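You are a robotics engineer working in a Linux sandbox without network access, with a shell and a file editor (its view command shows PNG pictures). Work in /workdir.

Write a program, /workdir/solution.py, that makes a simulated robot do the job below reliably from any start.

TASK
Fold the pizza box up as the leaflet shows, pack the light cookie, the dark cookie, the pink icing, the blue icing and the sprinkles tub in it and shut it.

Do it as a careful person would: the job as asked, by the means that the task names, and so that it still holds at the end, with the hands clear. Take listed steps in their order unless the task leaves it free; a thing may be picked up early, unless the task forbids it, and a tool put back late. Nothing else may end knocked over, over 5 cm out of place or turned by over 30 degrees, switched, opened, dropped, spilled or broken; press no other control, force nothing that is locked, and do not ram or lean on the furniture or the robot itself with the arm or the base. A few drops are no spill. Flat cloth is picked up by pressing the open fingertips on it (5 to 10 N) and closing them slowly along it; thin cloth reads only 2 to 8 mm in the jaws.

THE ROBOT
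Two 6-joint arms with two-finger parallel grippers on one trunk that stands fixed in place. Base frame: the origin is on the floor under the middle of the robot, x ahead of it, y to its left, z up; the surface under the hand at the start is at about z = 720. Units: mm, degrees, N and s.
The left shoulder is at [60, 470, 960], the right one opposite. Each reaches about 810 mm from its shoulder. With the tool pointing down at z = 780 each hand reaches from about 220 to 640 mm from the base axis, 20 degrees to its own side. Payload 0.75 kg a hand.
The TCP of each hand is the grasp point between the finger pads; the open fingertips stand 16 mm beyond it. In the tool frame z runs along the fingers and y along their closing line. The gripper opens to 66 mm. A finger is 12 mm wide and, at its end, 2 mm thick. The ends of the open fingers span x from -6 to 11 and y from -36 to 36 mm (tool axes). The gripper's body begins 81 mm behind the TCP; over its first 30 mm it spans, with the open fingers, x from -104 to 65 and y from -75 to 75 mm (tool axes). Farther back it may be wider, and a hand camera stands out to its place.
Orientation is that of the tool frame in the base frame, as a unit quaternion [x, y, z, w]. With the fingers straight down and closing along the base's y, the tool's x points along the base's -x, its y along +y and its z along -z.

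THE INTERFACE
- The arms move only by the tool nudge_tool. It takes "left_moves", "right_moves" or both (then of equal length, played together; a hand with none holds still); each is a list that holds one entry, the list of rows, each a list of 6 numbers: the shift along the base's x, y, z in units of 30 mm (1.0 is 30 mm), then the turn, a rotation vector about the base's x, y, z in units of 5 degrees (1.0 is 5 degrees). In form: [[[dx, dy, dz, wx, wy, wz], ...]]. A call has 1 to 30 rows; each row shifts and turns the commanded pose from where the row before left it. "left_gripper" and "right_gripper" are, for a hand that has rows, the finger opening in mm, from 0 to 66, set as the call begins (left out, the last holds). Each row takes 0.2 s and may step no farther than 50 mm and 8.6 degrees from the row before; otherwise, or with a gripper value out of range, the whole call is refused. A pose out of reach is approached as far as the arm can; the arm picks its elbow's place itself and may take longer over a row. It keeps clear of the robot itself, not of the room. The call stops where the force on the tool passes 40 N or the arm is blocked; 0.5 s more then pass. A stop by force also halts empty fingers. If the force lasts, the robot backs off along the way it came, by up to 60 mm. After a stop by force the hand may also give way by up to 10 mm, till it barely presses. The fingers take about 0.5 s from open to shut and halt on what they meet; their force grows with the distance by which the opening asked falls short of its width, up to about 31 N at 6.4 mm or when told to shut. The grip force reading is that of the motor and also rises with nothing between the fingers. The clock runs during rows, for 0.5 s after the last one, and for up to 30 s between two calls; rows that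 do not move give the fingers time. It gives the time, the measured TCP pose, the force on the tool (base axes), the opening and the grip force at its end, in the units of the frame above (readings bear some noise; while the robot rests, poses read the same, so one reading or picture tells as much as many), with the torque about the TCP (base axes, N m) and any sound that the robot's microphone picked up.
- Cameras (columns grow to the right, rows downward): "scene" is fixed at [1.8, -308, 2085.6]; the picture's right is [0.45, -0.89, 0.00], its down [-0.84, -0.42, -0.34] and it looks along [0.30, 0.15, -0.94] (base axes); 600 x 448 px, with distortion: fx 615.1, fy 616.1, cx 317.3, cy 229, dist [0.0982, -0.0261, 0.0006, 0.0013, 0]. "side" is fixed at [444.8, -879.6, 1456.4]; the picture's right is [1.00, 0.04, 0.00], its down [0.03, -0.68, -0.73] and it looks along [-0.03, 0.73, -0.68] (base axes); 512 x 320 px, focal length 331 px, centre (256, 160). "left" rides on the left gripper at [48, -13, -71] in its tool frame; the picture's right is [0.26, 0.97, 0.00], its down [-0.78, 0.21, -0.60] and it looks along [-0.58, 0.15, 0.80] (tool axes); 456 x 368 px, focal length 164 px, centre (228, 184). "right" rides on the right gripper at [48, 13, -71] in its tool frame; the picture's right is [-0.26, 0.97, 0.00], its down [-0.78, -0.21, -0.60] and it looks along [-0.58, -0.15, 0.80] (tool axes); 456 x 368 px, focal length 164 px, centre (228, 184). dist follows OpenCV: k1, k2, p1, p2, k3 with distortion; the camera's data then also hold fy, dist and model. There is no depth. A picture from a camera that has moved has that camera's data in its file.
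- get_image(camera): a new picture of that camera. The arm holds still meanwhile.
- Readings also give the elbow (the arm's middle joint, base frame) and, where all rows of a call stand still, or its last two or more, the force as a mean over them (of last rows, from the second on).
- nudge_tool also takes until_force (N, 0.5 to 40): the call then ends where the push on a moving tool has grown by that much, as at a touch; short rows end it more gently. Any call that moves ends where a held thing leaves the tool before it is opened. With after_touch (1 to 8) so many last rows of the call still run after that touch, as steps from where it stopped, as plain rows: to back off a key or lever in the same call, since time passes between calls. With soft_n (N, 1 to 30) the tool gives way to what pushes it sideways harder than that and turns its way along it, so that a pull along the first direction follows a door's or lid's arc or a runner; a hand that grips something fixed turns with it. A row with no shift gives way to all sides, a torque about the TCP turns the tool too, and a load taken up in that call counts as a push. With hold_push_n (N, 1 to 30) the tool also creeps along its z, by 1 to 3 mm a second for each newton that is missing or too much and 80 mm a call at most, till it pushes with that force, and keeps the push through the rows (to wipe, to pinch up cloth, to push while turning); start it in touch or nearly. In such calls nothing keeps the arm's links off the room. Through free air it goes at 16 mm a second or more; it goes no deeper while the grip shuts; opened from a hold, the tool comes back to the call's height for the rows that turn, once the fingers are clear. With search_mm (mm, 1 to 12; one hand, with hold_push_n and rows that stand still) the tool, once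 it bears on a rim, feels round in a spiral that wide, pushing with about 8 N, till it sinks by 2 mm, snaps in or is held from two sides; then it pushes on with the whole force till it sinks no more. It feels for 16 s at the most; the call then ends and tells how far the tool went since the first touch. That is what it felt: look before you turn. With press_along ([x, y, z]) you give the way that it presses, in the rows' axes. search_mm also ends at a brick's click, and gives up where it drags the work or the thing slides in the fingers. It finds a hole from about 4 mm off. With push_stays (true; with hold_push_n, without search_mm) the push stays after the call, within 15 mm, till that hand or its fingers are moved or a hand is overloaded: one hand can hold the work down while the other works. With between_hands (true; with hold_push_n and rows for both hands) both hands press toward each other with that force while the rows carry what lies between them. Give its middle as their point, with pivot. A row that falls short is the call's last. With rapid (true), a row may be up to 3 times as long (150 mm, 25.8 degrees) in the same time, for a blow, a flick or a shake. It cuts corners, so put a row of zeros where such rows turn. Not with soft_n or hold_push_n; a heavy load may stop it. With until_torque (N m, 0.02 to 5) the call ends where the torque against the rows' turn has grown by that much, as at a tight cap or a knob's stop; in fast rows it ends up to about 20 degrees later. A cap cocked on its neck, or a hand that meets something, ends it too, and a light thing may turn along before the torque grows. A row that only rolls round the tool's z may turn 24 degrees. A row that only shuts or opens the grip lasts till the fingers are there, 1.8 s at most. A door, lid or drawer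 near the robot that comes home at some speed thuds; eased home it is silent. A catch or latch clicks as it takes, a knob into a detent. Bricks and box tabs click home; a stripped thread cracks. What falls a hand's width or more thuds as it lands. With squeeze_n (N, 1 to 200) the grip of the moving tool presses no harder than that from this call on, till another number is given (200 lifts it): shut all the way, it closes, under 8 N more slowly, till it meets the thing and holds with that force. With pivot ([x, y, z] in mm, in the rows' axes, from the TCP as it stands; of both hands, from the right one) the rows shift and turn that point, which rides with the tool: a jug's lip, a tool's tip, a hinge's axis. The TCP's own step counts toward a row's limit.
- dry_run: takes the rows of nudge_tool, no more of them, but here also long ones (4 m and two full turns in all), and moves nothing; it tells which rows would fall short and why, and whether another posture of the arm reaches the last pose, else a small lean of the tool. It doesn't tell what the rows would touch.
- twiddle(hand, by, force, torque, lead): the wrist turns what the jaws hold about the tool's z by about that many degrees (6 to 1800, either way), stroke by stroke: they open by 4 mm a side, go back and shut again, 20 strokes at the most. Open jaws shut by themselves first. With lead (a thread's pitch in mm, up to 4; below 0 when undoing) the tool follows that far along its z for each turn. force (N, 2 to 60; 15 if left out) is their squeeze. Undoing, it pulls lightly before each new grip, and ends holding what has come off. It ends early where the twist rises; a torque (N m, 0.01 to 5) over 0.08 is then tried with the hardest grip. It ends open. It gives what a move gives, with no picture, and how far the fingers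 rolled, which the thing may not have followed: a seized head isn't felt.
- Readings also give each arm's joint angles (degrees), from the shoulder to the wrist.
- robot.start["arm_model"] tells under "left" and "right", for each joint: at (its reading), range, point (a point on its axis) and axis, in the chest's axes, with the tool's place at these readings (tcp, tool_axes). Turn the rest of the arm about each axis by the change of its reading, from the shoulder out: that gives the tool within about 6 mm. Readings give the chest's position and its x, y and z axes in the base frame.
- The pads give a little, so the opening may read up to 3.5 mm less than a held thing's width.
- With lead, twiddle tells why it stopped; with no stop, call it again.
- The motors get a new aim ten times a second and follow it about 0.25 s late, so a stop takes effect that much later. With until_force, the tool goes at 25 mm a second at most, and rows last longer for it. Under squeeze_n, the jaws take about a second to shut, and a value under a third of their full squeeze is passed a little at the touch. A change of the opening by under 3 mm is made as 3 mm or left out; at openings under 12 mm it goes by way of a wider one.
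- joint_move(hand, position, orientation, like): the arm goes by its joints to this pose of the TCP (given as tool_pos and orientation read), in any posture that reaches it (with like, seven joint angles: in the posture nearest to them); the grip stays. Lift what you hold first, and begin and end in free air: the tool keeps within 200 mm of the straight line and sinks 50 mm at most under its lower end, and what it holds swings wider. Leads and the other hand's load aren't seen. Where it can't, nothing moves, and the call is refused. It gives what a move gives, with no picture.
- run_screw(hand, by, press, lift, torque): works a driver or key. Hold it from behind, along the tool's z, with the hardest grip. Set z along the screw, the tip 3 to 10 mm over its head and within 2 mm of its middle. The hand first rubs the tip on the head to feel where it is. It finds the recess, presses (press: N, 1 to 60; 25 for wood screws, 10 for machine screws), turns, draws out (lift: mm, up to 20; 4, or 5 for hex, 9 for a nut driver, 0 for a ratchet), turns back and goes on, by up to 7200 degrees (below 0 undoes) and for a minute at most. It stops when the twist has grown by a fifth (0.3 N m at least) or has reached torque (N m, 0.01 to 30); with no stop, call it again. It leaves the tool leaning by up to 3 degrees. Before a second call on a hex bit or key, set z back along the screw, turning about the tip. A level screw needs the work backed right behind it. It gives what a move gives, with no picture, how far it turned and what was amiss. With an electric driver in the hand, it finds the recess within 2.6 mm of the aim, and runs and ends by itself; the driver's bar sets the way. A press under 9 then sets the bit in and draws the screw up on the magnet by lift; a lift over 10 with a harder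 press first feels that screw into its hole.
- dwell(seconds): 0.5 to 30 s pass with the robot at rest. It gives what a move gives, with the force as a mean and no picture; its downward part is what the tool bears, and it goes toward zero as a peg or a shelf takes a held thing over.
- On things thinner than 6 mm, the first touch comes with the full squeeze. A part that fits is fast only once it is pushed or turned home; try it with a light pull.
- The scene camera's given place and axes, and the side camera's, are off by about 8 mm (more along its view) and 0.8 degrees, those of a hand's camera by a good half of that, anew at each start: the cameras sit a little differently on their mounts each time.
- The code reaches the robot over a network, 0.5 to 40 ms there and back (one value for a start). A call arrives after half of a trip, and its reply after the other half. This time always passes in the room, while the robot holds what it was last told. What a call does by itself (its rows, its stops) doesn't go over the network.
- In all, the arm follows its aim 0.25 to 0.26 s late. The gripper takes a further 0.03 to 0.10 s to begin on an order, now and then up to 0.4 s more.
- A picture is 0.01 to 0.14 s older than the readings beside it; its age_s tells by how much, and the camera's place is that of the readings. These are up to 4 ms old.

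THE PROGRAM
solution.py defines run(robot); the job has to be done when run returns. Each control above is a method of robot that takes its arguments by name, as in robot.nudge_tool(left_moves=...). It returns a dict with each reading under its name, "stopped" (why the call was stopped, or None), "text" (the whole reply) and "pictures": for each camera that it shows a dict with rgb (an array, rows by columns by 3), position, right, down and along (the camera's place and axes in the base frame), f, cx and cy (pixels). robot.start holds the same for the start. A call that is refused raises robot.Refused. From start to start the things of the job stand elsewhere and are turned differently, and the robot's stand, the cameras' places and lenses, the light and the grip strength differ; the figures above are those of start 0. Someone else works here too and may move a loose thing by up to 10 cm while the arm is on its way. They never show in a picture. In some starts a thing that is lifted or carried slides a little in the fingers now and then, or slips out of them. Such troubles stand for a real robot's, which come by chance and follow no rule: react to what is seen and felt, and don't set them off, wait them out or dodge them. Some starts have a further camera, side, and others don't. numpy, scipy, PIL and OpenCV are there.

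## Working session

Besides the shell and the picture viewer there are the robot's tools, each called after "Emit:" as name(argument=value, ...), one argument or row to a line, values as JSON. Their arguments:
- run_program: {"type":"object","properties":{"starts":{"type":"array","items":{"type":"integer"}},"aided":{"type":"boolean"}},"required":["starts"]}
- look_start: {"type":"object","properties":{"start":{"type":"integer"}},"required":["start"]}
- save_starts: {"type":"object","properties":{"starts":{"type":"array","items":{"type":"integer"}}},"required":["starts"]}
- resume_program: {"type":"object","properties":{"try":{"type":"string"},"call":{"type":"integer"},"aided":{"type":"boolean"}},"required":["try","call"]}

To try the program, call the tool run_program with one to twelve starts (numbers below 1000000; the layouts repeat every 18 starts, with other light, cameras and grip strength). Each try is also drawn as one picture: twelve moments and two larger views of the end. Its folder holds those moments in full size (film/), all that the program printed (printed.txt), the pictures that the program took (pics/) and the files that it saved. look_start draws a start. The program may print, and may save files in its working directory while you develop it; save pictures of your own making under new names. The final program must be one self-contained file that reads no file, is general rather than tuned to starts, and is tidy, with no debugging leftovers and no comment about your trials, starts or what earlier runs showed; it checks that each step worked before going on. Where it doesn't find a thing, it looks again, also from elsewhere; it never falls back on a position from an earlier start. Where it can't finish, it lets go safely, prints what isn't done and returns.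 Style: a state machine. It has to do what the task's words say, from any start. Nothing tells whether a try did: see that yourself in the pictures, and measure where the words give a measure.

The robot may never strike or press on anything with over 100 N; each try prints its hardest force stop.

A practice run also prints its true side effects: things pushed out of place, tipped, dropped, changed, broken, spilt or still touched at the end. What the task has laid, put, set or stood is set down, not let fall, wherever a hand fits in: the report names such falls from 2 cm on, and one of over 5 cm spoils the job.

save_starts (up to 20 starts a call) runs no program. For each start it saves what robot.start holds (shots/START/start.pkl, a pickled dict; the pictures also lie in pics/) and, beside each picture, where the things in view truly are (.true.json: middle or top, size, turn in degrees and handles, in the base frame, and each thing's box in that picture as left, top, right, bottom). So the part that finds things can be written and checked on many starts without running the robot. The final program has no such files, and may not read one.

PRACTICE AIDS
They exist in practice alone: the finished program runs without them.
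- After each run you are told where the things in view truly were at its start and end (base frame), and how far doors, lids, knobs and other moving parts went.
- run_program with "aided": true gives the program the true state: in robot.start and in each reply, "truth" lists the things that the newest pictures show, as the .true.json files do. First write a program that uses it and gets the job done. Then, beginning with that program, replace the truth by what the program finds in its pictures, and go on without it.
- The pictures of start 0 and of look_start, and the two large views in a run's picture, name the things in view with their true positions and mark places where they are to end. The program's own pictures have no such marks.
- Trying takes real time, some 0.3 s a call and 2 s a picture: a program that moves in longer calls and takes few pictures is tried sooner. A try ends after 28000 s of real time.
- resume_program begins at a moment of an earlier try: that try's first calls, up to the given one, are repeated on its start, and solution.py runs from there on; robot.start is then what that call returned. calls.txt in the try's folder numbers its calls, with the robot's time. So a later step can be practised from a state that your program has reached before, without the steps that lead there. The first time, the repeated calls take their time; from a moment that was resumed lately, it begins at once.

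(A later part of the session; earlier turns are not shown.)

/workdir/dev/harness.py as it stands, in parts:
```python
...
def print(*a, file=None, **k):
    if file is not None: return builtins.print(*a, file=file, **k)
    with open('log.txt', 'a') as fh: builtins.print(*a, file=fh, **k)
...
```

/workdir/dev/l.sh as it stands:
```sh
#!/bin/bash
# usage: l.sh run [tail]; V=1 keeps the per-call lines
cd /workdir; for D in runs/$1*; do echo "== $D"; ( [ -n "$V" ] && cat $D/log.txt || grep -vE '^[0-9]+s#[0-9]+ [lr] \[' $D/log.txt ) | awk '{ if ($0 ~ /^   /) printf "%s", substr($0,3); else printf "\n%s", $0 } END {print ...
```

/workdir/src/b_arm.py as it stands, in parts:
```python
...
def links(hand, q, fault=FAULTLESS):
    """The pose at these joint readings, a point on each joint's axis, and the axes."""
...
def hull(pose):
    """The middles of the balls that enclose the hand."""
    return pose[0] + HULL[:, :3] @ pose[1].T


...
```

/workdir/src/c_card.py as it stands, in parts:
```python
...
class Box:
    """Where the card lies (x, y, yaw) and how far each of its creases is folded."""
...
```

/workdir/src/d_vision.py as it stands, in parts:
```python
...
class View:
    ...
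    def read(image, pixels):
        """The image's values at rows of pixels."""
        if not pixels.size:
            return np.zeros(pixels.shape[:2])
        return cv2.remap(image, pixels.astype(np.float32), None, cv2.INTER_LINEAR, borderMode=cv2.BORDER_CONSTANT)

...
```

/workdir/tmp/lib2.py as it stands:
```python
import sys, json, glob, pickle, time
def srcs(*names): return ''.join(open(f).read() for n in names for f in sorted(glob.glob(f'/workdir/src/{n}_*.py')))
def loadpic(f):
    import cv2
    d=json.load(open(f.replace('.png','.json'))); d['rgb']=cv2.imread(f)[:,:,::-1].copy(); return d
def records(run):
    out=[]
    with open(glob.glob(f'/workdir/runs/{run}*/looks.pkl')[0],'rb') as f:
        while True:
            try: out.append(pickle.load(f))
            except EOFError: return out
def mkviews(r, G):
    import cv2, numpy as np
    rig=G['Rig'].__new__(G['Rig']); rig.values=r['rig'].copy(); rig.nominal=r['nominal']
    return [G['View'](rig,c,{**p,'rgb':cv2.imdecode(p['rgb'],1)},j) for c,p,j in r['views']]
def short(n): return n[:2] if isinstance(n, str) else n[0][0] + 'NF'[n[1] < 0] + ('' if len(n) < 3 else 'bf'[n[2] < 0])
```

View /workdir/runs/064_start6/film.png

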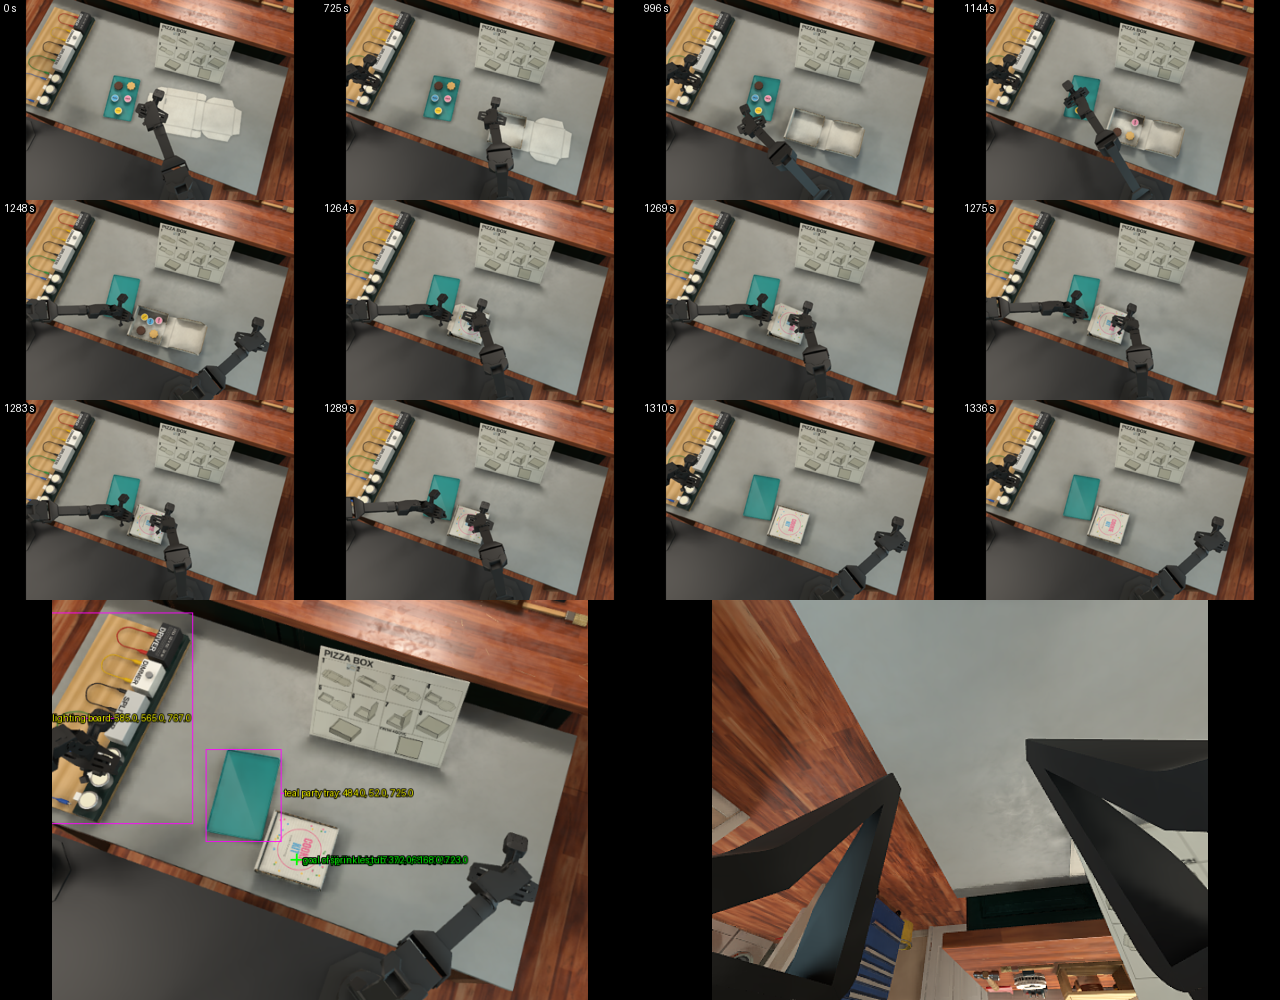

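```bash
cd /workdir; dev/l.sh 064_start11 120 | cut -c1-170 | sed 's/things.*//' ; V=1 dev/l.sh 064_start11 900 | awk '/shut_lid/{p=1} p' | cut -c1-130 | head -50
```

```text
== runs/064_start11

#81 survey [304.5 -297.2 175] [-1.9 -1.8 0.2] longer -0.3 m[1 0 0]
#83 move_blank [405 -325 162] m[-11 6 1]
#93 lift_side 1 level [0.6 -0.4] m[2 11 0] sN=49(-2) eNf=-2(+0)
#139 stand_side 1 m[-4 2 0] sN=85(-1) eNf=-6(+1) eNb=-6(+1)
#161 lift_side -1 level [1.2 0.1] m[7 -4 4] sF=46(-0) eFf=-1(-1)
#201 stand_side -1 m[11 -1 -1] sF=83(-1) eFf=-1(-0) eFb=-1(-0)
#223 move_box [412 -385 187] m[3 1 -1]
#233 fold_ear 1 -1 m[-29 -29 -18] sN=85(-2) eNf=75(+2)
#257 move_box [412 -385 187] m[2 0 0]
#267 fold_ear 1 -1 m[-2 -2 0] sN=85(-1) eNf=92(-1)
#288 fold_ear -1 -1 m[17 -12 9] sF=83(-1) eFf=86(+2)
#312 fold_ear 1 1 m[-4 1 1] sN=85(-0) eNb=90(+2)
#336 fold_ear -1 1 m[6 5 -3] sF=83(-1) eFb=89(+2)
#360 tip_over -1 m[1 -1 0] fr=26(+1)
#379 raise_front m[0 -2 0] fr=50(+2)
#398 roll_front m[3 -12 0] fr=52(+2) ri=58(-3) in=22(-2)
#425 lock_front
#436 STOP 1 slip
#444 heard: click, click m[1 -2 0] fr=90(+1) ri=80(+2) in=99(+5) eNf=90(-10) eFf=90(-6)
#454 level_ridge m[0 -3 1]
#462 tip_over 1 m[1 -3 -2] ba=18(+0)
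#481 move_box [365 -222 167] m[2 -4 0]
#491 fold_wing -1 m[12 14 -2] ba=15(+1) li=-2(-1) fl=-4(-2) wF=90(-4)
#518 move_box [405 -205 190] m[0 1 0]
#528 fold_wing 1 m[0 1 0] ba=17(+3) li=-2(-3) fl=-19(-1) wN=90(-1)
#555 fold_flap m[-1 1 0] ba=18(+3) li=-2(-3) fl=69(-1) 
#581 move_box [390 -260 183] m[2 0 0] 
#592 transfer right light cookie [357.6 -301.8 723] took tilt 26 gap 51.3 off [1.5 -1.4] z 12.6 m[0 0 1] 
#623 transfer right dark cookie [354.4 -225.9 723] took tilt 0 gap 52.9 off [1.1 -0.3] z 10.3 m[0 1 0] 
#651 transfer right pink icing [441 -308.5 723] took tilt 35 gap 41.3 off [-5.2 -0.6] z 13.3 m[0 0 0] 
#683 transfer right blue icing [421 -259.2 723] took tilt 14 gap 41.3 off [-0.3 -1.8] z 12.3 m[0 0 0] 
#717 transfer right sprinkles tub [437 -208.5 723] took tilt 35 gap 41.0 off [-6.8 -0.1] z 14.1 m[7 1 0] 
#763 move_box [370 -150 183] m[1 -3 0]
#773 shut_lid
#833 STOP 2 (right hand): the force on the tool passed its limit at 40 N (the reading
lid: the right hand was stopped m[-12 55 -1] ba=36(+51) li=30(+44) fl=56(+27)
#847 move_box [370 -150 183]
lid: the card has been moved
lid: the right hand finds no way to reach the work m[-10 -2 -3] ba=33(+60) li=31(+56) fl=64(+28)
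#866 move_box [370 -150 183]
lid: the card has been mm[-10 -2 -4] ba=41(+49) li=40(+49) fl=64(-2)
#884 move_box [370 -150 183]
lid: the card has been moved
lid: the right hand finds no way to reach the work
lid: the card is not to be seen as expected
Not done: lid
#899 end lid cpu 112
#773 shut_lid
#775 l [-6 -485 268] e [2 -3 3] F [0 1 0] g 0.0 0.0 23.5 ba=17? li=-2 fl=69 wN=90 wF=90 d[0 0 0] t0
#779 l [0 -91 52] e [0 1 2] F [4 -7 7] g 0.0 22.8 ba=17? li=-2? fl=69? wN=90? wF=90? d[0 -1 0] t0
#781 l [1 -90 52] e [1 2 2] F [4 -6 10] g 0.0 22.9 ba=17? li=-2? fl=69? wN=90? wF=90? d[0 -1 0] t0
#783 r [4 529 231] e [2 0 1] F [-8 5 -1] g 30.0 30.0 0.0 ba=17? li=-2? fl=69? wN=90? wF=90? d[0 -1 0] t0
#787 r [-1 310 29] e [-1 0 1] F [-8 7 -4] g 30.0 0.0 ba=17? li=-2 fl=69 wN=90? wF=90 d[-1 -1 0] t0
#789 r [-2 12 106] e [-2 0 9] F [13 7 3] g 30.0 0.2 ba=17? li=57 fl=69 wN=90 wF=90 d[-1 -1 0] t0
#791 r [-2 10 97] e [-2 -1 1] F [9 6 3] g 29.7 0.0 ba=17? li=62 fl=69 wN=90 wF=90 d[-1 -1 0] t0
#793 r [-1 10 95] e [-1 -1 -1] F [13 6 4] g 0.0 0.0 23.8 ba=17? li=62 fl=69 wN=90 wF=90 d[-1 -1 0] t0
#795 r [-5 28 86] e [-5 -7 10] F [11 5 13] g 0.0 23.2 ba=84 li=70 fl=59 wN=90? wF=90 d[0 -1 0] t0
#797 r [-5 38 84] e [-5 -4 9] F [-12 -8 4] g 15.0 15.4 0.9 ba=84 li=70 fl=59 wN=90? wF=90 d[0 0 0] t0
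#799 r [-4 47 81] e [-4 -2 8] F [-13 -8 3] g 30.0 30.5 0.9 ba=84 li=70 fl=59 wN=90? wF=90 d[0 0 0] t0
#801 r [-5 54 80] e [-5 -3 8] F [-13 -8 3] g 45.0 44.8 0.5 ba=84 li=70 fl=59 wN=90? wF=90 d[0 0 0] t0
#803 r [-4 62 77] e [-4 -3 7] F [-11 -5 2] g 60.0 59.9 0.6 ba=87 li=68 fl=65 wN=90? wF=90? d[0 0 0] t0
#805 r [-4 62 72] e [-4 -1 7] F [-5 1 17] g 60.2 0.7 ba=84 li=70 fl=61 wN=90? wF=90? d[0 0 0] t0
#807 r [-4 62 72] e [-4 -1 7] F [1 3 19] g 60.5 1.8 ba=84 li=70 fl=61 wN=90? wF=90? d[0 0 0] t0
#809 l [0 -91 52] e [0 1 -1] F [-4 7 -11] g 0.0 22.7 ba=84 li=70 fl=60 wN=90? wF=90? d[0 0 0] t0
#811 l [1 -115 63] e [-1 0 -2] F [-8 14 -9] g 0.0 22.7 ba=85 li=74 fl=56 wN=90? wF=90? d[0 -1 0] t0
#813 l [0 -135 89] e [0 0 -3] F [-8 14 -8] g 0.0 23.3 ba=85 li=74 fl=56 wN=90? wF=90 d[0 -1 0] t0
#815 l [-1 -119 80] e [-1 1 2] F [6 -11 4] g 0.0 22.6 ba=85 li=74 fl=56 wN=90? wF=90? d[0 -1 0] t0
#817 l [0 -98 66] e [0 2 0] F [2 -6 4] g 0.0 22.9 ba=85 li=74 fl=67 wN=90? wF=90? d[0 -1 0] t0
#819 l [-1 -81 56] e [-1 2 1] F [8 -17 3] g 0.0 22.9 ba=85 li=74 fl=96 wN=90? wF=90? d[0 -1 0] t0
#821 l [1 -82 55] e [1 1 0] F [-10 14 -8] g 0.0 23.0 ba=85 li=74 fl=94 wN=90? wF=90? d[0 -1 0] t0
#823 l [1 -83 54] e [1 0 -1] F [-9 16 -8] g 0.0 22.8 ba=85 li=74 fl=93 wN=90? wF=90? d[0 -1 0] t0
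#825 l [-1 -83 55] e [-1 0 0] F [1 -3 -7] g 0.0 23.0 ba=85 li=74 fl=93 wN=90? wF=90? d[0 -1 0] t0
#827 r [-2 61 68] e [-2 -1 6] F [14 10 18] g 60.2 0.6 ba=90 li=68 fl=100 wN=90? wF=90? d[0 0 0] t0
#829 r [-4 60 70] e [-4 -2 11] F [14 13 26] g 59.7 0.1 ba=91 li=68 fl=100 wN=90? wF=90? d[2 1 0] t0
#831 r [-6 59 72] e [-6 -2 15] F [20 16 29] g 59.1 0.0 ba=91 li=68 fl=100 wN=90? wF=90? d[4 2 0] t0
#833 r [-6 59 72] e [-6 -1 18] F [-3 -1 1] g 59.7 0.1 ba=90 li=68 fl=100 wN=90? wF=90? d[4 2 0] t0
#833 STOP 2 (right hand): the force on the tool passed its limit at 40 N (the reading
lid: the right hand was stopped m[-12 55 -1] ba=36(+51) li=30(+44) fl=56(+27)
#847 move_box [370 -150 183]
lid: the card has been moved
lid: the right hand finds no way to reach the work m[-10 -2 -3] ba=33(+60) li=31(+56) fl=64(+28)
#866 move_box [370 -150 183]
lid: the card has been mm[-10 -2 -4] ba=41(+49) li=40(+49) fl=64(-2)
#884 move_box [370 -150 183]
lid: the card has been moved
lid: the right hand finds no way to reach the work
lid: the card is not to be seen as expected
Not done: lid
#899 end lid cpu 112
```

```bash
cd /workdir; V=1 dev/l.sh 064_start3 900 | cut -c1-130 | grep -v " 23[01]\]" | awk '/lift_side -1/{p=1} p' | head -64; dev/l.sh 064_start13 120 | cut -c1-150
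```

```text
#171 lift_side -1
#175 r [-52 -118 13] e [1 0 -1] F [-2 -3 5] g 60.2 0.1 
#176 r [-53 -122 7] e [-1 -4 7] F [12 13 15] g 60.2 0.8 
#177 r [-53 -118 14] e [0 0 0] F [13 12 5] g 60.2 0.1 
#178 r [-56 -120 7] e [-3 -2 6] F [12 11 11] g 59.5 0.0 
#179 r [-53 -116 15] e [-1 2 -1] F [-12 -13 -9] g 60.2 0.1 level [1.2 -0.3]
#180 r [-116 -118 9] e [-3 0 0] F [17 13 5] g 60.2 0.0 
#181 r [-114 -117 8] e [0 1 -1] F [-16 -14 -9] g 60.2 0.1 
#182 r [-115 -119 3] e [-1 -1 1] F [15 14 12] g 60.2 0.9 
#183 r [-119 -121 2] e [-5 -3 0] F [10 11 7] g 34.0 41.9 9.8 
#184 r [-118 -120 2] e [-3 -2 2] F [-17 -15 -4] g 41.9 9.3 
#185 r [-118 -119 2] e [-3 -1 2] F [-17 -14 -6] g 0.0 41.3 32.5 
#186 r [-118 -119 3] e [-3 -1 3] F [-14 -12 -5] g 0.0 41.3 31.9 
#187 r [-110 -118 20] e [-1 0 2] F [-3 -2 8] g 41.3 31.9 
#189 r [-111 -118 22] e [-3 0 5] F [-4 -2 8] g 47.0 46.4 0.0 
#190 r [-120 -120 5] e [-3 -2 4] F [14 12 9] g 47.0 0.0 
#191 r [-119 -120 5] e [-2 -2 4] F [14 13 11] g 0.0 38.1 32.7 
#192 r [-119 -128 25] e [-10 -10 8] F [1 0 6] g 11.2 30.5 
#192 STOP 3 slip
sides: the right hand has lost its hold m[17 -11 8] sF=30(-2) eFf=1(+0)
#203 stand_side -1
sides: the fingers missed the card m[-23 4 2] sF=33(-1) eFf=1(-2) eFb=0(-0)
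#223 stand_side -1
sides: the fingers missed the card m[-30 0 2] sF=36(-3) eFf=1(+1) eFb=0(-2)
#243 move_box [405 -325 162] m[-1 1 0]
#253 stand_side -1
sides: the fingers missed the card m[-29 9 2] sF=33(-1) eFf=1(-1) eFb=0(-0)
#273 stand_side -1
sides: the fingers missed the card m[-31 9 0] sF=34(+2) eFf=1(-4) eFb=0(-0)
#293 move_box [405 -325 162]
sides: the right hand finds no way to reach the work m[-2 1 0] sF=34(+1) eFf=1(-1) eFb=0(-0)
#301 move_box [405 -325 162]
sides: the right hand finds no way to reach the work m[-1 1 0] sF=34(-0) eFf=1(-1) eFb=0(-1)
#309 move_box [405 -325 162]
sides: the right hand finds no way to reach the work m[-1 0 0] sF=34(+2) eFf=1(-4) eFb=0(-1)
#317 move_box [405 -325 162]
sides: the right hand finds no way to reach the work m[-2 1 0] sF=34(+1) eFf=1(-1) eFb=0(+0)
#325 move_box [405 -325 162]
sides: the right hand finds no way to reach the work m[-1 1 0] sF=34(-0) eFf=1(-1) eFb=0(-1)
#333 move_box [405 -325 162]
sides: the right hand finds no way to reach the work
Not done: sides, ears, front_wall, back_wall, wings, flap, packing, lid
#333 end sides cpu 51
== runs/064_start13

#81 survey [359.1 -160.8 180.6] [0.7 0.6 0.3] longer 0.8 m[5 4 0]
#83 move_blank [405 -325 162] m[2 63 15]
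#93 move_blank [405 -325 162] m[-15 35 12]
#103 move_blank [405 -325 162] m[10 4 7]
#113 lift_side 1 level [0.8 -0.4] m[-19 6 -3] sN=75(-0) eNf=1(-1)
#153 stand_side 1 m[-5 3 -1] sN=83(+1) eNf=-1(+3) eNb=-1(+1)
#176 lift_side -1 level [1.1 -0] m[16 1 1] sF=66(-2) eFf=1(-0)
#216 stand_side -1
#226 STOP 13 (right hand): the force on the tool passed its limit at 40 N (the readin
sides: the right hand was stopped m[-3 -68 -27] sF=72(-1) eFf=-0(-0) eFb=-0(+1)
#237 move_box [405 -325 162] m[0 -1 0]
#247 stand_side -1
#257 STOP 13 (right hand): the force on the tool passed its limit at 40 N (the readin
sides: the right hand was stopped m[-6 -63 -27] sF=75(-1) eFf=-0(+0) eFb=0(+1)
#268 move_box [405 -325 162] m[2 0 0]
#278 stand_side -1
#288 STOP 13 (right hand): the force on the tool passed its limit at 40 N (the readin
sides: the right hand was stopped m[-4 -69 -28] sF=78(-1) eFf=-0(+0) eFb=0(+1)
#299 move_box [405 -325 162] m[2 -1 -1]
#309 stand_side -1
#309 move_box [405 -325 162] m[1 0 0]
#319 stand_side 1
#319 move_box [405 -325 162] m[1 0 0]
#329 stand_side 1
#329 move_box [420 -340 168] m[2 1 -1]
#339 stand_side 1
#339 move_box [390 -340 156] m[2 0 0]
#349 stand_side 1
#349 move_box [390 -310 168] m[1 1 0]
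#359 stand_side 1
#359 move_box [420 -310 156] m[2 0 0]
#369 stand_side 1
#369 move_box [405 -325 162] m[4 1 -1]
#379 stand_side 1
#379 move_box [420 -340 168] m[3 1 0]
#389 stand_side 1
#389 move_box [390 -340 156] m[3 0 0]
#399 stand_side 1
#399 move_box [390 -310 168] m[2 0 -1]
#409 stand_side 1
#409 move_box [420 -310 156] m[2 0 0]
#419 stand_side 1
#419 move_box [405 -325 162] m[2 0 -1]
#429 stand_side 1
#429 move_box [420 -340 168] m[2 1 -1]
#439 stand_side 1
#439 move_box [390 -340 156] m[3 -2 0]
#449 stand_side 1
#449 move_box [390 -310 168] m[1 0 0]
#459 stand_side 1
#459 move_box [420 -310 156] m[2 0 0]
#469 stand_side 1
#469 move_box [405 -325 162] m[2 1 0]
#479 stand_side 1
#479 move_box [420 -340 168]
Not done: sides, ears, front_wall, back_wall, wings, flap, packing, lid
#490 end sides cpu 59
```

```bash
cd /workdir; for s in 3 6 11 13; do V=1 dev/l.sh 064_start$s 900 | cut -c1-130 | grep -v " 23[01]\]" | awk '/lift_side/{p=1;n=0} /stand_side|move_b/{p=0} p{n++; if(n==1||n>8) print}' | sed -E 's/ F \[[^]]*\]//; s/^#[0-9]+ r //' | tr '\n' '|' | sed 's/#[0-9]* lift/\nlift/g'; done
```

```text
lift_side 1|[112 -119 9] e [-1 -1 1] g 60.2 0.1 |[112 -117 3] e [-1 1 2] g 59.8 0.2 |[112 -121 3] e [-2 -3 1] g 34.0 44.8 9.7 |[113 -123 4] e [-1 -5 2] g 60.0 59.2 0.0 |[115 -119 7] e [0 -1 -1] g 59.8 0.0 |[117 -115 7] e [2 3 -2] g 59.8 0.1 |[116 -116 10] e [0 2 2] g 59.8 0.0 |[115 -117 11] e [-1 1 3] g 59.8 0.0 |[114 -117 4] e [-1 1 3] g 59.5 0.1 |[111 -120 3] e [-4 -2 1] g 34.0 41.9 9.6 |[112 -120 3] e [-3 -2 2] g 41.9 9.6 |[111 -119 3] e [-3 -1 3] g 0.0 41.3 31.5 |[111 -119 3] e [-3 -1 3] g 0.0 41.3 30.5 |[106 -119 20] e [-2 -1 3] g 41.3 31.0 |[107 -120 22] e [-1 -2 5] g 47.0 47.0 0.0 |[116 -118 4] e [0 0 3] g 47.4 0.2 |[117 -118 4] e [1 0 3] g 0.0 39.4 33.0 |[105 -118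 20] e [-3 0 3] g 39.4 33.4 |[106 -121 22] e [-2 -3 5] g 47.0 46.7 0.0 |[115 -119 5] e [-2 -1 4] g 47.7 0.2 |[117 -118 5] e [1 0 4] g 0.0 35.2 9.9 |[105 -118 21] e [-3 0 3] g 34.9 9.7 |[107 -120 22] e [-2 -2 5] g 47.0 46.1 0.1 |[115 -119 5] e [-1 -1 4] g 47.0 0.0 |[117 -119 73] e [0 -1 2] g 47.0 0.1 m[6 11 2] sN=45(+0) eNf=-1(-1)|
lift_side -1|[-115 -119 3] e [-1 -1 1] g 60.2 0.9 |[-119 -121 2] e [-5 -3 0] g 34.0 41.9 9.8 |[-118 -120 2] e [-3 -2 2] g 41.9 9.3 |[-118 -119 2] e [-3 -1 2] g 0.0 41.3 32.5 |[-118 -119 3] e [-3 -1 3] g 0.0 41.3 31.9 |[-110 -118 20] e [-1 0 2] g 41.3 31.9 |[-111 -118 22] e [-3 0 5] g 47.0 46.4 0.0 |[-120 -120 5] e [-3 -2 4] g 47.0 0.0 |[-119 -120 5] e [-2 -2 4] g 0.0 38.1 32.7 |[-119 -128 25] e [-10 -10 8] g 11.2 30.5 |#192 STOP 3 slip|sides: the right hand has lost its hold m[17 -11 8] sF=30(-2) eFf=1(+0)|
lift_side 1|[114 -118 9] e [1 0 0] g 59.9 0.1 |[114 -118 9] e [0 0 0] g 59.9 0.1 |[113 -119 4] e [0 -1 2] g 59.6 0.0 |[112 -122 4] e [-1 -4 2] g 34.0 41.7 9.7 |[113 -120 3] e [-2 -2 3] g 41.8 10.3 |[113 -121 3] e [-2 -3 2] g 0.0 41.3 31.3 |[112 -121 3] e [-2 -3 3] g 0.0 41.3 31.3 |[105 -120 20] e [-3 -2 3] g 41.1 30.7 |[106 -121 22] e [-2 -3 5] g 47.0 46.5 0.0 |[115 -120 4] e [-2 -2 3] g 47.1 0.0 |[115 -120 4] e [-2 -2 3] g 0.0 39.5 32.5 |[106 -121 20] e [-2 -3 2] g 39.6 32.8 |[106 -121 22] e [-2 -3 5] g 47.0 46.3 0.2 |[115 -121 6] e [-2 -3 5] g 46.2 0.1 |[114 -121 6] e [-3 -3 5] g 0.0 34.9 9.5 |[106 -120 19] e [-2 -2 1] g 34.9 10.2 |[107 -121 22] e [-1 -3 4] g 47.0 46.2 0.1 |[116 -122 6] e [-1 -4 5] g 46.6 0.2 |[116 -120 73] e [-1 -2 2] g 46.8 0.1 m[5 10 1] sN=45(-2) eNf=-1(+1)|
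lift_side -1|[-114 -118 9] e [-1 0 1] g 59.8 0.1 |[-115 -117 9] e [-2 1 1] g 59.8 0.1 |[-115 -117 2] e [-2 1 1] g 60.1 0.8 |[-119 -118 2] e [-5 0 1] g 34.0 41.7 9.7 |[-116 -117 2] e [-2 1 2] g 41.8 9.7 |[-116 -117 2] e [-2 1 2] g 0.0 41.2 31.6 |[-116 -117 1] e [-2 1 2] g 0.0 41.2 31.2 |[-109 -118 19] e [-1 0 1] g 41.2 30.9 |[-111 -119 22] e [-3 -1 5] g 47.0 47.1 0.2 |[-119 -120 3] e [-3 -2 2] g 47.3 0.0 |[-119 -119 3] e [-3 -1 2] g 0.0 39.4 34.0 |[-108 -118 18] e [0 0 1] g 39.4 33.0 |[-110 -119 22] e [-2 -1 5] g 47.0 47.4 0.0 |[-119 -120 4] e [-3 -2 3] g 47.2 0.1 |[-118 -120 3] e [-2 -2 2] g 0.0 34.9 9.5 |[-108 -118 18] e [0 0 0] g 34.1 10.2 |[-111 -118 22] e [-3 0 5] g 47.0 46.6 0.1 |[-120 -119 4] e [-3 -1 3] g 46.9 0.1 |[-120 -117 72] e [-3 1 1] g 47.1 0.1 m[2 4 -2] sF=46(+0) eFf=1(-1)|
lift_side 1|[115 -119 8] e [1 -1 0] g 59.7 0.2 |[114 -118 9] e [0 0 0] g 59.7 0.2 |[113 -119 3] e [0 -1 2] g 59.7 0.1 |[112 -122 3] e [-2 -4 2] g 34.0 47.5 9.6 |[113 -123 3] e [0 -5 2] g 60.0 60.2 0.1 |[114 -120 8] e [-2 -2 0] g 60.5 0.0 |[115 -118 9] e [0 0 1] g 60.5 0.1 |[115 -117 8] e [0 1 0] g 60.5 0.0 |[115 -118 8] e [-1 0 0] g 60.5 0.0 |[116 -119 3] e [0 -1 2] g 60.2 0.0 |[114 -121 2] e [-1 -3 1] g 34.0 41.6 9.9 |[114 -121 1] e [0 -3 2] g 41.6 9.2 |[114 -121 2] e [0 -3 2] g 0.0 41.3 28.7 |[114 -121 2] e [0 -3 2] g 0.0 41.3 27.6 |[107 -119 18] e [-1 -1 1] g 41.3 28.5 |[108 -120 21] e [0 -2 3] g 47.0 46.4 0.0 |[115 -119 3] e [-2 -1 2] g 47.2 0.5 |[116 -119 3] e [-1 -1 2] g 0.0 39.2 30.0 |[107 -119 18] e [-1 -1 1] g 39.2 29.3 |[107 -121 21] e [-1 -3 3] g 47.0 45.9 0.1 |[116 -121 4] e [-1 -3 3] g 47.0 0.0 |[115 -121 4] e [-2 -3 3] g 0.0 31.3 9.6 |[108 -119 16] e [-1 -1 -1] g 31.3 11.5 |[108 -121 21] e [0 -3 3] g 47.0 45.6 0.1 |[116 -121 5] e [0 -3 4] g 47.0 0.1 |[115 -119 71] e [-1 -1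 0] g 47.0 0.1 m[2 11 0] sN=49(-2) eNf=-2(+0)|
lift_side -1|[-111 -116 7] e [2 2 -2] g 59.9 0.0 |[-112 -119 9] e [1 -1 0] g 59.9 0.0 |[-112 -119 3] e [2 -1 1] g 60.2 1.0 |[-118 -121 3] e [-4 -3 1] g 34.0 41.9 10.0 |[-115 -119 2] e [-1 -1 2] g 41.9 10.2 |[-115 -119 3] e [0 -1 3] g 0.0 41.3 28.3 |[-114 -119 3] e [0 -1 3] g 0.0 41.3 28.1 |[-108 -120 19] e [1 -2 1] g 41.3 28.7 |[-110 -120 22] e [-1 -2 5] g 47.0 46.2 0.0 |[-117 -120 3] e [-1 -2 2] g 47.2 0.0 |[-118 -119 3] e [-1 -1 2] g 0.0 39.2 30.0 |[-108 -120 20] e [0 -2 2] g 39.2 29.5 |[-110 -120 22] e [-1 -2 4] g 47.0 46.2 0.0 |[-119 -119 5] e [-2 -1 4] g 47.0 0.1 |[-116 -120 3] e [1 -2 2] g 0.0 32.7 11.4 |[-108 -119 17] e [1 -1 -1] g 32.1 11.6 |[-110 -119 21] e [-2 -1 4] g 47.0 45.6 0.1 |[-118 -120 5] e [-2 -2 4] g 47.0 0.1 |[-117 -118 72] e [0 0 1] g 47.0 0.2 m[7 -4 4] sF=46(-0) eFf=-1(-1)|
lift_side 1|[114 -119 9] e [0 -1 1] g 60.0 0.1 |[114 -119 9] e [0 -1 1] g 60.0 0.0 |[113 -118 9] e [-1 0 1] g 60.0 0.1 |[112 -117 3] e [-1 1 1] g 59.8 0.0 |[113 -119 2] e [0 -1 1] g 34.0 41.8 10.2 |[113 -119 1] e [-2 -1 2] g 42.0 10.5 |[112 -119 1] e [-2 -1 1] g 0.0 41.3 31.3 |[113 -119 1] e [-2 -1 1] g 0.0 41.3 31.8 |[106 -119 18] e [-2 -1 1] g 41.3 30.8 |[107 -120 21] e [-2 -2 4] g 47.0 46.3 0.1 |[115 -119 3] e [-2 -1 2] g 47.3 0.4 |[116 -120 3] e [-1 -2 2] g 0.0 38.9 33.0 |[107 -119 19] e [-2 -1 1] g 38.6 32.9 |[107 -120 21] e [-2 -2 4] g 47.0 46.1 0.1 |[116 -120 4] e [-1 -2 3] g 46.6 0.1 |[116 -119 4] e [-1 -1 3] g 0.0 26.9 5.9 |[108 -119 18] e [-1 -1 1] g 2.9 14.2 |[108 -121 20] e [0 -3 3] g 47.0 45.4 0.2 |[115 -120 4] e [-1 -2 3] g 46.8 0.1 |[117 -120 71] e [1 -2 0] g 46.8 0.0 m[-19 6 -3] sN=75(-0) eNf=1(-1)|
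lift_side -1|[-115 -118 9] e [-1 0 0] g 59.8 0.0 |[-113 -116 7] e [1 2 -2] g 59.8 0.0 |[-115 -117 3] e [-1 1 1] g 60.2 1.2 |[-119 -118 2] e [-6 0 0] g 34.0 41.8 9.8 |[-116 -118 2] e [-2 0 2] g 41.8 10.0 |[-115 -119 2] e [0 -1 2] g 0.0 41.3 31.7 |[-115 -120 3] e [0 -2 3] g 0.0 41.3 31.3 |[-109 -120 20] e [-1 -2 2] g 41.3 31.2 |[-112 -119 23] e [-3 -1 5] g 47.0 46.6 0.0 |[-118 -119 4] e [-2 -1 3] g 47.3 0.1 |[-117 -119 3] e [-1 -1 2] g 0.0 38.9 33.4 |[-109 -120 20] e [-1 -2 3] g 38.9 32.9 |[-111 -119 22] e [-3 -1 5] g 47.0 46.1 0.0 |[-118 -120 5] e [-2 -2 4] g 46.6 0.1 |[-117 -121 6] e [-1 -3 5] g 0.0 31.4 9.3 |[-108 -122 21] e [0 -4 4] g 22.1 9.4 |[-110 -119 22] e [-2 -1 5] g 47.0 45.6 0.0 |[-118 -119 5] e [-2 -1 4] g 46.6 0.1 |[-117 -118 73] e [-1 0 2] g 46.8 0.0 m[16 1 1] sF=66(-2) eFf=1(-0)|
```

```bash
cd /workdir; grep -E "^[0-9]+ |right_(tool_pos|ft_force|moment|finger|joint)|stopped|back" runs/064_start13/stops.txt | cut -c1-330 | head -24; cat > tmp/t30.py <<'EOF'
from lib2 import *
exec(''.join(open(f).read() for f in sorted(glob.glob('/workdir/src/*.py'))))
np.set_printoptions(suppress=True,precision=1,linewidth=200)
R=records('064_start13')
r=[r for r in R if r['kind']=='approach' and 216<r['calls']<226][0]
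B=Box(r['truth']); print(r['truth'][:3], r['got'][:3])
import re
for m in re.findall(r'right_joint angles: \[(.*?)\]',open('/workdir/runs/064_start13/stops.txt').read())[:1]:
    q=np.delete(np.array(eval(m)),2); (tip,T),_,_=links('right',q,r['rig'][12:24]); print(q,(tip-B.middle)@B.axes, B.axes.T@T, (hull((tip,T))-B.middle)@B.axes)
EOF
cd tmp; python3 t30.py
```

```text
226 clock: 364.4
right_tool_pos: [474.3, -312.6, 752.5]
right_ft_force: [-1.5, 0.1, 3.6]
right_moment: [0.63, 1.14, 0.11]
right_finger_gap: 2.9
right_finger_force: 32.4
right_joint angles: [42.0, 43.5, 0.0, 116.9, -98.9, 54.2, 56.8]
stopped in row 13 (right hand): the force on the tool passed its limit at 40 N (the readings are from after the stop); the commanded pose is now the measured one
257 clock: 408.4
right_tool_pos: [471.6, -329.9, 752.7]
right_ft_force: [-0.6, -0.7, 2.8]
right_moment: [0.59, 0.88, 0.11]
right_finger_gap: 2.9
right_finger_force: 33.2
right_joint angles: [40.6, 43.1, 0.0, 118.3, -98.4, 54.8, 58.3]
stopped in row 13 (right hand): the force on the tool passed its limit at 40 N (the readings are from after the stop); the commanded pose is now the measured one
288 clock: 452.5
right_tool_pos: [474.3, -329.6, 753.2]
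right_ft_force: [-1.9, 0.7, 3.1]
right_moment: [0.67, 1.0, 0.18]
right_finger_gap: 3.1
right_finger_force: 32.9
right_joint angles: [40.4, 43.3, 0.0, 117.6, -98.1, 55.1, 57.9]
stopped in row 13 (right hand): the force on the tool passed its limit at 40 N (the readings are from after the stop); the commanded pose is now the measured one
[ 408.5 -312.4  165.8] [ 407.9 -312.6  165.4]
[ 42.   43.5 116.9 -98.9  54.2  56.8] [-75.8  -0.5  22. ] [[ 0.2  0.5 -0.8]
 [ 1.   0.   0.2]
 [ 0.1 -0.8 -0.5]] [[ -58.1   -0.5   -5.8]
 [ -93.5   -0.6   49.9]
 [  48.5  -27.    18.1]
 [ -26.7  -27.2  136.2]
 [  -1.2 -116.1   69.3]
 [  16.6   27.7   80.9]
 [  43.9  -35.7   98.1]
 [ 101.6  -50.6  134.8]]
```

```bash
cd /workdir; V=1 dev/l.sh 063_start6 900 | awk '/stand_side/{p=1} p' | grep -v " 23[01]\]" | head -24 | cut -c1-130; V=1 dev/l.sh 063_start6 900 | awk '/stand_side -1/{p=1} p' | grep -v " 23[01]\]" | head -12 | cut -c1-130
```

```text
#132 stand_side 1
#138 r [104 -1 15] e [0 -1 0] F [6 8 7] g 59.7 0.0 sN=46 sF=0 eNf=-1 eFf=0? d[0 1 0] t0
#140 r [104 -2 15] e [-1 -2 0] F [5 5 6] g 30.0 29.7 0.1 sN=46 sF=0 eNf=-1 eFf=0? d[0 1 0] t0
#142 r [100 -2 28] e [-3 -2 0] F [0 2 -9] g 0.0 1.9 32.9 sN=75 sF=0 eNf=-1 eFf=0? d[-4 0 -1] t1
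#144 r [100 -2 29] e [-3 -2 1] F [1 3 -9] g 0.0 1.9 32.9 sN=75 sF=1 eNf=-1 eFf=0? d[-4 0 -1] t1
#146 r [101 -3 29] e [-2 -3 1] F [1 -2 1] g 7.0 8.2 6.4 sN=49 sF=1 eNf=-1 eFf=0? d[15 -6 -3] t0
#148 r [100 -2 29] e [-3 -2 1] F [2 -2 2] g 0.0 8.2 6.6 sN=49 sF=1 eNf=-1 eFf=0? d[16 -6 -2] t0
sides: the fingers missed the card m[16 -6 -2] sN=46(-2) eNf=-1(-0) eNb=0(+0)
#159 move_blank [405 -325 162] m[20 -5 -4]
#169 stand_side 1
#171 r [-105 335 233] e [-1 0 3] F [-6 0 -5] g 60.0 60.0 0.1 sN=46? sF=1 eNf=-1? eFf=1? d[0 0 0] t0
#175 r [104 -2 15] e [0 -2 -1] F [5 8 7] g 60.0 0.1 sN=46 sF=1 eNf=-1 eFf=1? d[0 0 0] t0
#177 r [103 -2 15] e [-1 -2 -1] F [3 3 5] g 30.0 30.0 0.2 sN=46 sF=1 eNf=-1 eFf=1? d[0 0 0] t0
#179 r [100 -3 29] e [-3 -3 1] F [-2 0 -10] g 0.0 1.9 33.0 sN=75 sF=1 eNf=-1 eFf=1? d[-4 2 -1] t2
#181 r [100 -3 29] e [-3 -3 1] F [-1 1 -9] g 0.0 1.8 33.2 sN=75 sF=1 eNf=-1 eFf=1? d[-4 2 -1] t2
#183 r [99 -4 30] e [-4 -4 2] F [0 2 0] g 7.0 6.8 2.3 sN=61 sF=1 eNf=-1 eFf=1? d[4 -1 -1] t2
#185 r [99 -3 30] e [-4 -3 2] F [-1 1 0] g 0.0 1.9 26.7 sN=76 sF=1 eNf=-1 eFf=1? d[-2 2 -1] t1
#187 r [75 -1 18] e [-1 -1 0] F [13 8 10] g 2.2 27.9 sN=138 sF=1 eNf=-2 eFf=1 d[-2 2 1] t0
#189 r [72 -1 12] e [1 -1 2] F [11 5 17] g 13.0 14.9 5.8 sN=139 sF=1 eNf=-5 eFf=1 d[-2 2 0] t0
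#192 r [97 0 29] e [-2 0 1] F [-7 -10 -7] g 13.2 0.0 sN=82 sF=1 eNf=-1 eFf=1? d[3 -1 0] t0
#194 r [97 0 30] e [-1 0 1] F [-7 -10 -8] g 30.0 30.2 0.1 sN=82 sF=1 eNf=-1 eFf=1? d[3 -1 0] t0
#196 r [97 -2 100] e [-1 -2 1] F [0 3 -10] g 30.2 0.1 sN=82 sF=1 eNf=-1 eFf=1? d[3 -1 0] t0 m[3 -1 0] sN=82(+0) eNf=-1(+1) eNb=-1(
#204 stand_side 1
#209 r [103 0 75] e [-1 0 -1] F [-3 -3 6] g 60.0 0.1 sN=82 sF=1 eNf=-1 eFf=1? d[0 0 0] t0
#276 stand_side -1
#282 r [-105 0 16] e [-2 0 0] F [16 10 5] g 60.0 0.1 sN=83 sF=47 eNf=-2 eFf=1 d[1 0 0] t0
#284 r [-106 -1 15] e [-2 -1 0] F [5 2 3] g 30.0 30.0 0.1 sN=83 sF=47 eNf=-2 eFf=1 d[1 0 0] t0
#286 r [-103 -1 29] e [0 -1 2] F [-16 -10 -7] g 0.0 1.9 32.6 sN=83 sF=75 eNf=-2 eFf=1 d[6 -3 -1] t2
#288 r [-103 0 29] e [0 0 1] F [-15 -10 -7] g 0.0 1.9 33.0 sN=83 sF=75 eNf=-2 eFf=1 d[6 -3 -1] t3
#290 r [-102 -1 32] e [1 -1 4] F [-16 -11 0] g 7.0 8.0 1.0 sN=83 sF=54 eNf=-2 eFf=1 d[-9 9 -2] t1
#292 r [-102 -3 36] e [1 -3 8] F [-6 -5 -2] g 0.0 2.2 32.7 sN=83 sF=75 eNf=-2 eFf=1 d[2 3 -1] t0
#294 r [-78 -4 25] e [-2 -4 6] F [0 -3 15] g 2.1 32.7 sN=83 sF=139 eNf=-2 eFf=-4 d[15 -2 -2] t0
#296 r [-76 -3 18] e [-5 -3 8] F [-7 -4 16] g 13.0 15.2 5.9 sN=83 sF=140 eNf=-2 eFf=-5 d[15 -2 -2] t0
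#299 r [-98 -1 29] e [0 -1 0] F [14 10 4] g 13.1 0.0 sN=83 sF=86 eNf=-2 eFf=-9 d[4 1 -1] t0
#301 r [-98 -2 28] e [0 -2 -1] F [-1 -1 0] g 30.0 30.1 0.0 sN=83 sF=86 eNf=-2 eFf=-9 d[4 1 -1] t0
#303 r [-99 -1 99] e [-1 -1 1] F [3 2 -8] g 30.1 0.1 sN=83 sF=86 eNf=-2 eFf=-9 d[4 1 -1] t0 m[4 1 -1] sF=86(-1) eFf=-9(+2) eFb=-9(
```

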